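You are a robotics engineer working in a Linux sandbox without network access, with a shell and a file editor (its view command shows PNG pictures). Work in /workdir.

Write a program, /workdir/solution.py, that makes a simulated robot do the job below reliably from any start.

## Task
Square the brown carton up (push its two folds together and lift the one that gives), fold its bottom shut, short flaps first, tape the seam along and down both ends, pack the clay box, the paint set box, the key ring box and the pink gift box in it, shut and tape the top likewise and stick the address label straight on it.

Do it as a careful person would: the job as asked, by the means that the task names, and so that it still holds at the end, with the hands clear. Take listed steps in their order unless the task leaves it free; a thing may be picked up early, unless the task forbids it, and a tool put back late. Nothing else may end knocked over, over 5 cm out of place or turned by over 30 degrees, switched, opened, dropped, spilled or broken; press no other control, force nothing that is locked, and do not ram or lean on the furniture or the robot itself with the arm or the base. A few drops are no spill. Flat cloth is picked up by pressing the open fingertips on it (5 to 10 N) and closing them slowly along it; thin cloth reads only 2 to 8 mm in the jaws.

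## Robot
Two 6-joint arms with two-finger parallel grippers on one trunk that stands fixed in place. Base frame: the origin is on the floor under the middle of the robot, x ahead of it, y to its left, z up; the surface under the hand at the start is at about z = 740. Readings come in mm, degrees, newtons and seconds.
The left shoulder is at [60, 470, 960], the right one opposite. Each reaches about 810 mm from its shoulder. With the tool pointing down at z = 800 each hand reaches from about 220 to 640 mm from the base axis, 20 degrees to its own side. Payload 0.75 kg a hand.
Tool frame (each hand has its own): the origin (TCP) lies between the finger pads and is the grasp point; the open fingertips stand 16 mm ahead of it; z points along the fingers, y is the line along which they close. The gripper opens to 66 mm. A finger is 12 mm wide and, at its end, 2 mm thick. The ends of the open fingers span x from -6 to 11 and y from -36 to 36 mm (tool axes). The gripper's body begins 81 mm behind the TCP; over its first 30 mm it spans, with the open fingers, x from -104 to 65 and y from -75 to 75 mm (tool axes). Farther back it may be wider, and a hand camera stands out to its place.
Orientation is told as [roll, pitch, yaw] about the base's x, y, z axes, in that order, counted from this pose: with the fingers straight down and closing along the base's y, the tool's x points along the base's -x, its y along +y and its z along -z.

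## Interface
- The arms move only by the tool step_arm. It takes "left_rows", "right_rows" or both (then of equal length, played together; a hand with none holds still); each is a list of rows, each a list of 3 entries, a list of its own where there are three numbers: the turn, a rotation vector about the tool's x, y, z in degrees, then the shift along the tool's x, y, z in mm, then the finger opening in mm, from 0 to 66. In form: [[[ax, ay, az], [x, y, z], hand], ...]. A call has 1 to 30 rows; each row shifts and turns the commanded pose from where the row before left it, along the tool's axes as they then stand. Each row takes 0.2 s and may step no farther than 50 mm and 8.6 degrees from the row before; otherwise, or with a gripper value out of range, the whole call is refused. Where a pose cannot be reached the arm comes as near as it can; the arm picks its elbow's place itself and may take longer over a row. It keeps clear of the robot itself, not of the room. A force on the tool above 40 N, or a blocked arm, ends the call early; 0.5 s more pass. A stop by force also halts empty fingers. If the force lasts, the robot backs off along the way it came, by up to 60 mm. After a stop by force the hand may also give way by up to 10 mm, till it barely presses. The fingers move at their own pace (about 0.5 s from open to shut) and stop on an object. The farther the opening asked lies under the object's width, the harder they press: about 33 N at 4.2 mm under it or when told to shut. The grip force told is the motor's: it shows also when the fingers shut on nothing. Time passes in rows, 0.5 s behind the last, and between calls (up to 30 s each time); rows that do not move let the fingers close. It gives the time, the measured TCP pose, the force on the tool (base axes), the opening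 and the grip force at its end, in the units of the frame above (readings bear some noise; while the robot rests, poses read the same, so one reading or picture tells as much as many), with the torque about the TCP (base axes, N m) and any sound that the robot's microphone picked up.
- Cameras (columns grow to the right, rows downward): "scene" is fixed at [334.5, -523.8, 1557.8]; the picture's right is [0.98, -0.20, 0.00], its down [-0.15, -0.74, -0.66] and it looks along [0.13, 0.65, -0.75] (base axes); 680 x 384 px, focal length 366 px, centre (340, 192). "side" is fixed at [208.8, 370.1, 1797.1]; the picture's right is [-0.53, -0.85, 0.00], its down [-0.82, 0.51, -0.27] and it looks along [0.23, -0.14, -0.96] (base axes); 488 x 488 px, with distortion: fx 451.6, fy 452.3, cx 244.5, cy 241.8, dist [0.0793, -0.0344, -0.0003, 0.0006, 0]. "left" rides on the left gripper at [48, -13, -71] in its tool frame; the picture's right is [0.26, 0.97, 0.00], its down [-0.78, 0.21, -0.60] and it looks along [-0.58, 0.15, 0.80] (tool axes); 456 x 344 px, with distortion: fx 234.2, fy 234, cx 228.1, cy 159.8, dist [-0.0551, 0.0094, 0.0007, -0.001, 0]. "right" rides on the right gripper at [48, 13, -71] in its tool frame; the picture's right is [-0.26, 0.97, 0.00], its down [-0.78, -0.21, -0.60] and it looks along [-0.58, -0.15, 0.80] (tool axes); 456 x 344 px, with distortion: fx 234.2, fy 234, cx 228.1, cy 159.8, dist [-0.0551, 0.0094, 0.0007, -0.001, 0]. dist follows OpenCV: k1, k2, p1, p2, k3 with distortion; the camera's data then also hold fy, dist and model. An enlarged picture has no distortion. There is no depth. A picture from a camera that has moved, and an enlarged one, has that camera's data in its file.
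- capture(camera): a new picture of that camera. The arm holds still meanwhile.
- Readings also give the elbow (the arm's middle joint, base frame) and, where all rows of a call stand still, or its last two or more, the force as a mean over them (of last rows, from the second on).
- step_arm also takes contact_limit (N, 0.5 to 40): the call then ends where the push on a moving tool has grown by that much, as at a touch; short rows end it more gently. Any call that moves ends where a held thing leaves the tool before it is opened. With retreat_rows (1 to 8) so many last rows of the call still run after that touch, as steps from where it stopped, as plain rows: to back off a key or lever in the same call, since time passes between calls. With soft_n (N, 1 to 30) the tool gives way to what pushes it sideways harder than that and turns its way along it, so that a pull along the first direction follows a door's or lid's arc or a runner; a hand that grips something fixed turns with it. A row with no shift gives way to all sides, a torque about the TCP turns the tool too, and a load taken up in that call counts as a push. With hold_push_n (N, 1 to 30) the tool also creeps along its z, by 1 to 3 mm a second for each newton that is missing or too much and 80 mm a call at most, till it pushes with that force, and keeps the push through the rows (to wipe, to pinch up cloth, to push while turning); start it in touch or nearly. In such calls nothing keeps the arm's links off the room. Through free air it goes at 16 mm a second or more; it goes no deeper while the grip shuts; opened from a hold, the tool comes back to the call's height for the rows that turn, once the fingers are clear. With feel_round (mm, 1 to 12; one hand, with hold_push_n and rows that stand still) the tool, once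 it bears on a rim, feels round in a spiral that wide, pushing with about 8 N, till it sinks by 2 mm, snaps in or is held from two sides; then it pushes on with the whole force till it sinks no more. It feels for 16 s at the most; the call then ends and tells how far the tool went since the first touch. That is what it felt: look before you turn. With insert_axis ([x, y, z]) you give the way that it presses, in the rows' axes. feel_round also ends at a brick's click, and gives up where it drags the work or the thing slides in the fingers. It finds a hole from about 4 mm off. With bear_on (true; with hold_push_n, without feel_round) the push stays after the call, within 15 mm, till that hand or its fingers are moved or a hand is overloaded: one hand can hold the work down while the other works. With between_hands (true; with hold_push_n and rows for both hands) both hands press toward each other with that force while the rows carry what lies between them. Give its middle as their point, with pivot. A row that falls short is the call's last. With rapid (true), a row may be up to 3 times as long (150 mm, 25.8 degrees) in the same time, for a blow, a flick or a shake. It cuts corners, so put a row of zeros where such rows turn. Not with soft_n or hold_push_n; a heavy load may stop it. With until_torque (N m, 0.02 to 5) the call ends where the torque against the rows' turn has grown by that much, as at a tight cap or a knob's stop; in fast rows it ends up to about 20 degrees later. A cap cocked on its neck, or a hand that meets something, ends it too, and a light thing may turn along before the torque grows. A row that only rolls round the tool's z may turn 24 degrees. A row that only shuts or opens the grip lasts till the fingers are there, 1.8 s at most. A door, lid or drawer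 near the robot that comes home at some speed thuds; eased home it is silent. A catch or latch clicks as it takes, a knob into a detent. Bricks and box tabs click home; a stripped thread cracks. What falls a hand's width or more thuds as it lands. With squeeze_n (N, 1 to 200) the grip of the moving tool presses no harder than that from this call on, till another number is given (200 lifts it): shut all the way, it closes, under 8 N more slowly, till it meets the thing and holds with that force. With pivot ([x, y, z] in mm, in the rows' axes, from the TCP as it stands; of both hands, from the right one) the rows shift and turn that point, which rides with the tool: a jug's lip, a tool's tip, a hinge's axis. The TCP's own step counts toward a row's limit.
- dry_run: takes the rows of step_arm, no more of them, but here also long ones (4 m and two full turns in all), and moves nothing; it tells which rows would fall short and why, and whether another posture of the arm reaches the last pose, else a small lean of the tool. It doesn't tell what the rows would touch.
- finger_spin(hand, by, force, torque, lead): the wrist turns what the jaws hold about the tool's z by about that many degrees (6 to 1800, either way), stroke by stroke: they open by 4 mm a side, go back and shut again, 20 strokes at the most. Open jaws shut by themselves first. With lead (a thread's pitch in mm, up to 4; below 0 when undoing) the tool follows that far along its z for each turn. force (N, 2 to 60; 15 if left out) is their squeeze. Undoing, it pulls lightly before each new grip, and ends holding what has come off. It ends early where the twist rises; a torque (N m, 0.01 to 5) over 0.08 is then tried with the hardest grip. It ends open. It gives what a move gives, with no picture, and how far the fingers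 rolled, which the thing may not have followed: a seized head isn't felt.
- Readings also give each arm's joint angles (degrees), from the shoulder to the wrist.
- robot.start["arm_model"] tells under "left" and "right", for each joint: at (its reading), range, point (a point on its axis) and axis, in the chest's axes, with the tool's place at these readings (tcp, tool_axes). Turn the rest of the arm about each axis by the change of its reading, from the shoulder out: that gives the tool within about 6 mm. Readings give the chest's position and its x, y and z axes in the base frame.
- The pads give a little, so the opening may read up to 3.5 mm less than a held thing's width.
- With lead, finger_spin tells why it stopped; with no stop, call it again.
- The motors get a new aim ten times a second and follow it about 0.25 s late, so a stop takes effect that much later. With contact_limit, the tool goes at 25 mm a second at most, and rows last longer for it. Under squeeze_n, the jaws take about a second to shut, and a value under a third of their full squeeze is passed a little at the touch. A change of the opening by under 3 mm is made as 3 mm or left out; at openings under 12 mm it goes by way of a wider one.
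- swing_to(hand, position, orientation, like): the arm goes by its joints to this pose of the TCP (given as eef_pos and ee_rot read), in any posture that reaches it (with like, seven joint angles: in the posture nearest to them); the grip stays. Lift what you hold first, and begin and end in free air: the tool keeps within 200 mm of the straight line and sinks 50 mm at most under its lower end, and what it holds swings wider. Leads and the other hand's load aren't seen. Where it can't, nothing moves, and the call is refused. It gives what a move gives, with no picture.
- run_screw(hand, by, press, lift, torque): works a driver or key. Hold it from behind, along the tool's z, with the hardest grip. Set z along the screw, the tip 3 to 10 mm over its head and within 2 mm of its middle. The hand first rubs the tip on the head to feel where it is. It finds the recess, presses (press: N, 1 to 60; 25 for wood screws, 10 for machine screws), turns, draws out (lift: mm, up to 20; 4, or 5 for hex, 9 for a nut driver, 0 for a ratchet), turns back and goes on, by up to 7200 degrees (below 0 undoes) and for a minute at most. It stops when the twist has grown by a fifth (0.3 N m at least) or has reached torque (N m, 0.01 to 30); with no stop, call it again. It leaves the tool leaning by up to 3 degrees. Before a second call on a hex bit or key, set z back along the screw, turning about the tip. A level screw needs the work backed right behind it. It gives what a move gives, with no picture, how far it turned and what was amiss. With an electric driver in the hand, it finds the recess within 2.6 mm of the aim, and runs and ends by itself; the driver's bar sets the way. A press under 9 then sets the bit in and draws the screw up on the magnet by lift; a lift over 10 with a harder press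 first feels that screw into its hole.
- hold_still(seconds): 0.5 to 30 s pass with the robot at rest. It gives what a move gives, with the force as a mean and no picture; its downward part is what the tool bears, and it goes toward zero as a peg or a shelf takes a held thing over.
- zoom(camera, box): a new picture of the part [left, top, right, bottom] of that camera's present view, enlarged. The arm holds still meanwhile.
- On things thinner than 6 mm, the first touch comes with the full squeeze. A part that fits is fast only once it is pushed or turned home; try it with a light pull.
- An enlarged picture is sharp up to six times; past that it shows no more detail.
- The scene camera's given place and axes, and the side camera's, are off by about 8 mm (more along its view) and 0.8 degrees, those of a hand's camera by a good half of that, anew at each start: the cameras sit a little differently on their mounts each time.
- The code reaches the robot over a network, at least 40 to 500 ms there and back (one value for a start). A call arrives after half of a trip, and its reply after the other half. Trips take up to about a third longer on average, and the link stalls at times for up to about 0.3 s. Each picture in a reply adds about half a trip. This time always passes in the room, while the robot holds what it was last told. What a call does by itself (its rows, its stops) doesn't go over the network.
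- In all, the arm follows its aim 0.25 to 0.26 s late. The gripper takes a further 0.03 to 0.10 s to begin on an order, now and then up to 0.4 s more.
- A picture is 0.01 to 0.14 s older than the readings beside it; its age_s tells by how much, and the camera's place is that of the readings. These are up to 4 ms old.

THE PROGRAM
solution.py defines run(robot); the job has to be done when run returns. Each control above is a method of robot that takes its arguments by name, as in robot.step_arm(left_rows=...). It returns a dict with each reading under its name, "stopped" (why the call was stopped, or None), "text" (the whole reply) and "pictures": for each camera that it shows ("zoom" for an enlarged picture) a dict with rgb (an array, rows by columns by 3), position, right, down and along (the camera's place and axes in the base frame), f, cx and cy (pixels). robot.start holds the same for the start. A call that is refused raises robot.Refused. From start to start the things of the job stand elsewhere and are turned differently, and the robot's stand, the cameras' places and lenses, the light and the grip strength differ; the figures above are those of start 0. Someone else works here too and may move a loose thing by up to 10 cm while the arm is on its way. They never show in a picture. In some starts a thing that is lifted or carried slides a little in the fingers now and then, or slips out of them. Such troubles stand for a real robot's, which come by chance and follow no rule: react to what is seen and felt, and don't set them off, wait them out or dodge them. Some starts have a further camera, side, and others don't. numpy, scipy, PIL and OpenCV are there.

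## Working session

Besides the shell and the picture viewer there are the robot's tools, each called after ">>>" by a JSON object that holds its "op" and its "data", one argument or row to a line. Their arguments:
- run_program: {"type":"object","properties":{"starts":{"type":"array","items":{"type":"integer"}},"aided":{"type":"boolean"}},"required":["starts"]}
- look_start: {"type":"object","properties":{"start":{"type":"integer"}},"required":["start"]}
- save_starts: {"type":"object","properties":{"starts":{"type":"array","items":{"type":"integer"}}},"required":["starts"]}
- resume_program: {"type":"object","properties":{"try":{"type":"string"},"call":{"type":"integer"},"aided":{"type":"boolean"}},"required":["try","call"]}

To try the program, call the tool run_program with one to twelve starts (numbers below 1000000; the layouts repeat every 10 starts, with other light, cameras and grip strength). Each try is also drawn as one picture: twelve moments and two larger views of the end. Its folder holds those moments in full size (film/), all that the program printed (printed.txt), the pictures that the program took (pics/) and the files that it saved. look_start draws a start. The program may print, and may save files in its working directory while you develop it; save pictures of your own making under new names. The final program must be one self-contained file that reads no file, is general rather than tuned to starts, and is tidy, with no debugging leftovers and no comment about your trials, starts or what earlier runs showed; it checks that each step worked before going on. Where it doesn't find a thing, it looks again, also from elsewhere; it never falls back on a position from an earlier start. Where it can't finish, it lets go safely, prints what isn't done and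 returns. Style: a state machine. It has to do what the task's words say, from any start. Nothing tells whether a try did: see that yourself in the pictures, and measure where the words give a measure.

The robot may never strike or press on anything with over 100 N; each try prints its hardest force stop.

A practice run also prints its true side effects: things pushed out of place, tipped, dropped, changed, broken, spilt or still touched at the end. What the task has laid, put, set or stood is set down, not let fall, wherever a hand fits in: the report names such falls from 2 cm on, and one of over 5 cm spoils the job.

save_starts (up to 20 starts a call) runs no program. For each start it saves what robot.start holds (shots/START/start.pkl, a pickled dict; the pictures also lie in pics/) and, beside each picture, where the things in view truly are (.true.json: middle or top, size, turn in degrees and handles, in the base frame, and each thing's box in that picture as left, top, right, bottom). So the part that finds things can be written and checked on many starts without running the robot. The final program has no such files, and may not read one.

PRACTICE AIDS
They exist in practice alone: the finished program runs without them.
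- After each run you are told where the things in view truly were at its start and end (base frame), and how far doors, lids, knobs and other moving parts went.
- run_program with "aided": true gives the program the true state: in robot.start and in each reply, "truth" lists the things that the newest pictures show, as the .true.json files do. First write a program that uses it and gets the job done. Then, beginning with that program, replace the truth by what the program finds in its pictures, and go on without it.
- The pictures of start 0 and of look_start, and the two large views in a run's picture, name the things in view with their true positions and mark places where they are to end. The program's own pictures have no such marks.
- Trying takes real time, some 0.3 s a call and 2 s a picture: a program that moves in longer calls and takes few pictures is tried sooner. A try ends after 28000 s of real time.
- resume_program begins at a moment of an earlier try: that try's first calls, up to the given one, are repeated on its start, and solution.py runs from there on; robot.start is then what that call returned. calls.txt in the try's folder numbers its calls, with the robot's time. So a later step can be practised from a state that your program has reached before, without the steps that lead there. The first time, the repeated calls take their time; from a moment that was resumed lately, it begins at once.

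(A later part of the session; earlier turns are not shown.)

```bash
cd /workdir; ls; ls dev dev/src; wc -l dev/src/*
```

```text
dev
pics
runs
shots
solution.py
start0
dev:
b.sh
base.py
cal.py
ctl.py
dry.py
dry2.py
fitarm.py
fitsag.py
fitsag2.py
fitsag3.py
fold.py
geo.py
gun.py
kin.py
l.sh
mk.sh
mos.py
plan.py
s1.py
s10.py
s2.py
s3.py
s4.py
s5.py
s6.py
s7.py
s8.py
s9.py
src
t1.py
t10.py
t11.py
t12.py
t13.py
t14.py
t15.py
t16.py
t17.py
t18.py
t19.py
t2.py
t20.py
t21.py
t22.py
t23.py
t24.py
t25.py
t26.py
t27.py
t28.py
t29.py
t3.py
t30.py
t31.py
t32.py
t33.py
t34.py
t35.py
t36.py
t37.py
t38.py
t39.py
t4.py
t40.py
t41.py
t42.py
t43.py
t44.py
t45.py
t46.py
t47.py
t48.py
t49.py
t5.py
t50.py
t51.py
t52.py
t53.py
t54.py
t55.py
t6.py
t60.py
t61.py
t62.py
t63.py
t64.py
t65.py
t66.py
t67.py
t68.py
t69.py
t7.py
t70.py
t71.py
t72.py
t73.py
t74.py
t8.py
t9.py
tt.py
u1.py
v1.py
v2.py
v3.py
vis.py
wrap.py

dev/src:
a_geo.py
b_arm.py
c_plan.py
d_see.py
e_rig.py
  166 dev/src/a_geo.py
  195 dev/src/b_arm.py
  110 dev/src/c_plan.py
  234 dev/src/d_see.py
  123 dev/src/e_rig.py
  828 total
```

```bash
cd /workdir/dev/src; cat a_geo.py b_arm.py
```

```text
"""Square, shut, tape, pack and label a carton with two arms.

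The job is a state machine (class Job). It stands on four layers: geometry, a controller for the soft arms,
a planner for moves through free air, and vision that fits the outlines of known shapes to the pictures.
Lengths are in mm, angles in degrees, forces in newtons; vectors are in the base frame unless said otherwise.
"""
import math
from typing import NamedTuple

import cv2
import numpy as np
from scipy.spatial.transform import Rotation

# ---------------------------------------------------------------------------------------------------- geometry

X, Y, Z = np.eye(3)
ZERO = np.zeros(3)
DOWN = np.diag([-1., 1., -1.])
TIP = np.array([0., 0., 16.])
norm = np.linalg.norm


def vec(*values):
    return np.array(values, float)


def sin(angle):
    return math.sin(math.radians(angle))


def cos(angle):
    return math.cos(math.radians(angle))


def unit(v):
    return v / norm(v)


def heading(v):
    return math.degrees(math.atan2(v[1], v[0]))


def wrapped(angle, period=360):
    return (angle + period / 2) % period - period / 2


def from_rotvec(v):
    return cv2.Rodrigues(np.radians(np.asarray(v, float)))[0]


def rotvec(R):
    return np.degrees(Rotation.from_matrix(R).as_rotvec())


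def rot(axis, angle):
    return from_rotvec(unit(axis) * angle)


def axes_zx(z, x):
    """Tool axes with z as given and x as near as may be to the given one."""
    z = unit(z)
    x = unit(x - z * (x @ z))
    return np.column_stack([x, np.cross(z, x), z])


def axes_zy(z, y):
    return axes_zx(z, np.cross(y, z))


def leaning(way, angle):
    """Direction of fingers that point down from a hand which leans toward `way`."""
    return -Z * cos(angle) - way * sin(angle)


class Pose(NamedTuple):
    """An aim for a hand. `jaw` and `push` (the force to press with) stay as they were if left out."""
    p: np.ndarray
    R: np.ndarray
    jaw: float = None
    push: np.ndarray = None

    def shifted(self, by):
        return self._replace(p=self.p + by)

    def having(self, **changes):
        return self._replace(**changes)


def placed(point, R, jaw=None, push=None, spot=TIP):
    """The pose that brings `spot` (tool frame) to `point`."""
    return Pose(point - R @ spot, R, jaw, push)


class Block:
    def __init__(self, centre, size, yaw=0.):
        self.centre, self.half, self.R = np.asarray(centre, float), np.asarray(size, float) / 2, rot(Z, yaw)

    def distance(self, points):
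        d = np.abs((points - self.centre) @ self.R) - self.half
        return norm(np.maximum(d, 0), axis=-1) + np.minimum(d.max(-1), 0)


class Trouble(Exception):
    """A step did not go as planned; the job looks again and may repeat it."""


class Stopped(Trouble):
    """The robot ended a move early."""


class Unreachable(Trouble):
    """No posture or no free way leads to a pose."""


# -------------------------------------------------------------------------------------------------- kinematics

SIDES = LEFT, RIGHT = 'left', 'right'
OTHER = {LEFT: RIGHT, RIGHT: LEFT}
MIRROR = {LEFT: -1., RIGHT: 1.}
SHOULDER = {LEFT: vec(60, 470, 960), RIGHT: vec(60, -470, 960)}
UPPER_ARM, FOREARM, HAND, BEND = 305.9, 300., 199.8, 11.31
LIMITS = np.array([[-175, 175], [-104, 70], [2, 178], [-175, 175], [-105, 126], [-175, 175]], float)
FLANGE = np.array([[0, 0, 1], [0, 1, 0], [-1, 0, 0]], float)


def chain(side, q):
    """The six joint axes, the elbow, the wrist and the tool's axes."""
    m = MIRROR[side]
    base = from_rotvec((0, 0, m * q[0]))
    elbow = SHOULDER[side] + base @ vec(sin(q[1] + BEND), 0, cos(q[1] + BEND)) * UPPER_ARM
    fore = base @ from_rotvec((0, q[1] + q[2] - 90, 0))
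    rolled = fore @ from_rotvec((m * q[3], 0, 0))
    R = rolled @ from_rotvec((0, q[4], 0)) @ from_rotvec((m * q[5], 0, 0)) @ FLANGE
    axes = np.array([m * Z, base[:, 1], base[:, 1], m * fore[:, 0], rolled[:, 1], m * R[:, 2]])
    return axes, elbow, elbow + fore[:, 0] * FOREARM, R


def forward(side, q):
    _, _, wrist, R = chain(side, q)
    return Pose(wrist + R[:, 2] * HAND, R)


def inverse(side, pose):
    """The two elbow-up postures of a pose, the wrist bent either way; none if it is out of reach."""
    m = MIRROR[side]
    w = pose.p - pose.R[:, 2] * HAND - SHOULDER[side]
    d = norm(w)
    if not 60 < d < UPPER_ARM + FOREARM - .5:
        return []
    lift = math.degrees(math.acos((UPPER_ARM ** 2 + d ** 2 - FOREARM ** 2) / (2 * UPPER_ARM * d)))
    knee = math.degrees(math.acos((UPPER_ARM ** 2 + FOREARM ** 2 - d ** 2) / (2 * UPPER_ARM * FOREARM)))
    q2, q3 = heading((w[2], norm(w[:2]))) - lift - BEND, 180 - knee + BEND
    M = (from_rotvec((0, 0, heading(w))) @ from_rotvec((0, q2 + q3 - 90, 0))).T @ pose.R @ FLANGE.T
    q5 = math.degrees(math.acos(min(1, max(-1, M[0, 0]))))
    return [vec(m * heading(w), q2, q3, m * heading((-g * M[2, 0], g * M[1, 0])), g * q5,
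                m * heading((g * M[0, 2], g * M[0, 1]))) for g in (1, -1)]


def joint_margin(q):
    return np.minimum(q - LIMITS[:, 0], LIMITS[:, 1] - q).min()


def nearest(postures, q):
    return min(postures, key=lambda other: np.abs(other - q).sum())


# ----------------------------------------------------------------------------------------------------- control

SOFTNESS = vec(.42, .17, .11, .5, .4, .5)  # degrees that a joint gives per N m
STICTION = vec(.08, .72, .28, .08, .14, .12)  # degrees that a moving joint trails its command
NO_LOAD = (0., ZERO)


class Arm:
    """One arm in true coordinates. Its commands lead the aim by what weight, push and friction will take away."""

    def __init__(self, side, reply):
        self.side = side
        self.offset = np.zeros(6)  # true joint angles less the readings
        self.load = NO_LOAD  # kg, and its centre in the tool frame
        self.spot = TIP  # where the push acts, tool frame
        self.held = np.zeros((0, 4))  # balls round what the hand carries, tool frame
        self.jaw = 66.
        self.read(reply)
        self.adopt()

    def read(self, reply):
        self.reading = np.delete(np.array(reply[self.side + '_joint angles'], float), 2)
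        self.opening = reply[self.side + '_opening']

    @property
    def q(self):
        return self.reading + self.offset

    @property
    def pose(self):
        return forward(self.side, self.q)

    def adopt(self):
        """Take the place where the arm is for its aim; its command is then known only roughly."""
        self.posture, self.way, self.bias = self.q, np.zeros(6), np.zeros(6)
        self.aim = self.pose.having(jaw=self.jaw, push=ZERO)
        self.command, self.adrift = self.lead(), True

    def torques(self):
        axes, elbow, wrist, R = chain(self.side, self.posture)
        shoulder, p = SHOULDER[self.side], wrist + R[:, 2] * HAND
        pivots = np.array([shoulder, shoulder, elbow, wrist, wrist, wrist])
        masses = ((.79, shoulder + (elbow - shoulder) * .67, 2), (.32, elbow + (wrist - elbow) * .35, 3),
                  (.41, elbow + (wrist - elbow) * .85, 4), (.665, wrist + R[:, 2] * 90.5, 6),
                  (self.load[0], p + R @ self.load[1], 6))
        torque = -(axes * np.cross(p + R @ self.spot - pivots, self.aim.push)).sum(1)
        for mass, centre, joints in masses:
            torque[:joints] += (axes * np.cross(centre - pivots, -Z * 9.81 * mass)).sum(1)[:joints]
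        return torque / 1000

    def lead(self):
        q = self.posture - self.offset - SOFTNESS * self.torques() + STICTION * self.way + self.bias
        return forward(self.side, q)

    def postures(self, pose, bent=None, margin=0):
        return [q for q in inverse(self.side, pose)
                if joint_margin(q - self.offset) > margin and (bent is None or q[4] * bent > 0)]

    def solve(self, pose, near=None):
        postures = self.postures(pose)
        if not postures:
            raise Unreachable(f'the {self.side} hand cannot reach {pose.p.round()}')
        return nearest(postures, self.posture if near is None else near)

    def check(self, path):
        q = self.posture
        for pose in path:
            q, before = self.solve(pose, q), q
            if np.abs(q - before).max() > 40:
                raise Unreachable(f'the {self.side} wrist would flip at {pose.p.round()}')

    def row(self, pose):
        """The step_arm row that moves the aim on to this pose."""
        q = self.solve(pose)
        self.way = np.clip(self.way + (q - self.posture) / .12, -1, 1)
        self.posture, self.aim, self.jaw = q, pose, pose.jaw
        old, new = self.command, self.lead()
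        turn, shift = rotvec(old.R.T @ new.R), old.R.T @ (new.p - old.p)
        turn *= min(1, 8.5 / (norm(turn) + 1e-9))
        shift *= min(1, 49.5 / (norm(shift) + 1e-9))
        self.command = Pose(old.p + old.R @ shift, old.R @ from_rotvec(turn))
        return [turn.round(4).tolist(), shift.round(3).tolist(), float(pose.jaw)]

    def line(self, poses, step, turn, start=None):
        """Poses, one a row, along straight lines through the given ones."""
        path, a = [], start or self.aim
        for b in poses:
            b = filled(b, a)
            path += between(a, b, rows_between(a, b, step, turn))
            a = b
        return path


def filled(pose, before):
    return pose.having(jaw=before.jaw if pose.jaw is None else pose.jaw,
                       push=before.push if pose.push is None else pose.push)


def rows_between(a, b, step, turn):
    return max(1, math.ceil(max(norm(b.p - a.p) / step, norm(rotvec(b.R @ a.R.T)) / turn, norm(b.push - a.push) / 5)))


def between(a, b, rows):
    v = rotvec(b.R @ a.R.T)
    return [Pose(a.p + (b.p - a.p) * k, from_rotvec(v * k) @ a.R, b.jaw, a.push + (b.push - a.push) * k)
            for k in np.arange(1, rows + 1) / rows]


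class Arms:
    """Both arms, moved through the robot's calls."""

    def __init__(self, robot):
        self.robot = robot
        self.reply = robot.start
        self.arm = {side: Arm(side, robot.start) for side in SIDES}
        self.left, self.right = self.arm[LEFT], self.arm[RIGHT]

    def call(self, name, **arguments):
        try:
            reply = getattr(self.robot, name)(**arguments)
        except self.robot.Refused as refusal:
            raise Unreachable(f'{name} was refused: {refusal}') from None
        if 'time_s' in reply:
            self.reply = reply
            for arm in self.arm.values():
                arm.read(reply)
            if reply['stopped'] or 'out of reach' in reply['text']:
                for arm in self.arm.values():
                    arm.adopt()
                raise Stopped(reply['stopped'] or 'out of reach')
        return reply

    def heard(self, sound):
        return any(sound in line.split('heard')[1] for line in self.reply['text'].split('\n') if 'heard' in line)

    def play(self, paths, **options):
        for side, path in paths.items():
            self.arm[side].check(path)
        count = max(map(len, paths.values()))
        for first in range(0, count, 30):
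            rows = range(first, min(count, first + 30))
            self.call('step_arm', **options, **{side + '_rows': [self.arm[side].row(path[min(i, len(path) - 1)])
                                                                for i in rows] for side, path in paths.items()})

    def move(self, side, *poses, step=20, turn=6, **options):
        self.play({side: self.arm[side].line(poses, step, turn)}, **options)

    def move_both(self, *pairs, step=20, turn=6, **options):
        """Both hands pass each pair of poses (left, right) at the same time."""
        paths, last = {LEFT: [], RIGHT: []}, (self.left.aim, self.right.aim)
        for pair in pairs:
            pair = [filled(b, a) for a, b in zip(last, pair)]
            rows = max(rows_between(a, b, step, turn) for a, b in zip(last, pair))
            for side, a, b in zip(SIDES, last, pair):
                paths[side] += between(a, b, rows)
            last = pair
        self.play(paths, **options)

    def shift(self, side, *shifts, **options):
        """Move on by each shift in turn, without pushing."""
        aim = self.arm[side].aim.having(push=ZERO)
        self.move(side, *[aim.shifted(total) for total in np.cumsum(shifts, 0)], **options)

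    def grip(self, side, jaw, **options):
        self.play({side: [self.arm[side].aim.having(jaw=jaw)] * 3}, **options)

    def swing(self, side, q):
        """Go by the joints to a posture. This also tells the robot the whole command anew."""
        arm = self.arm[side]
        arm.way, arm.bias = np.clip((q - arm.q) / 2, -1, 1), np.zeros(6)
        arm.posture, arm.aim = q, forward(side, q).having(jaw=arm.jaw, push=ZERO)
        arm.command = arm.lead()
        rpy = Rotation.from_matrix(arm.command.R @ DOWN).as_euler('xyz', degrees=True)
        try:
            self.call('swing_to', hand=side, position=arm.command.p.round(2).tolist(),
                      orientation=rpy.round(3).tolist(), like=np.insert(q - arm.offset, 2, 0).round(1).tolist())
        except Unreachable:
            arm.adopt()
            raise
        arm.adrift = False

    def settle(self, *sides, within=1.2):
        """Take up what is left between aim and reading while the hands are in free air."""
        for _ in range(3):
            astray = [self.arm[side] for side in sides if norm(self.arm[side].pose.p - self.arm[side].aim.p) > within]
            if not astray:
                return
            for arm in astray:
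                error = arm.posture - arm.q
                off = np.abs(error) > vec(.08, .1, .1, .25, .25, .5)
                arm.bias[off] += .8 * error[off]
                arm.way[off] = np.sign(error[off])
            self.play({arm.side: [arm.aim] for arm in astray})
```

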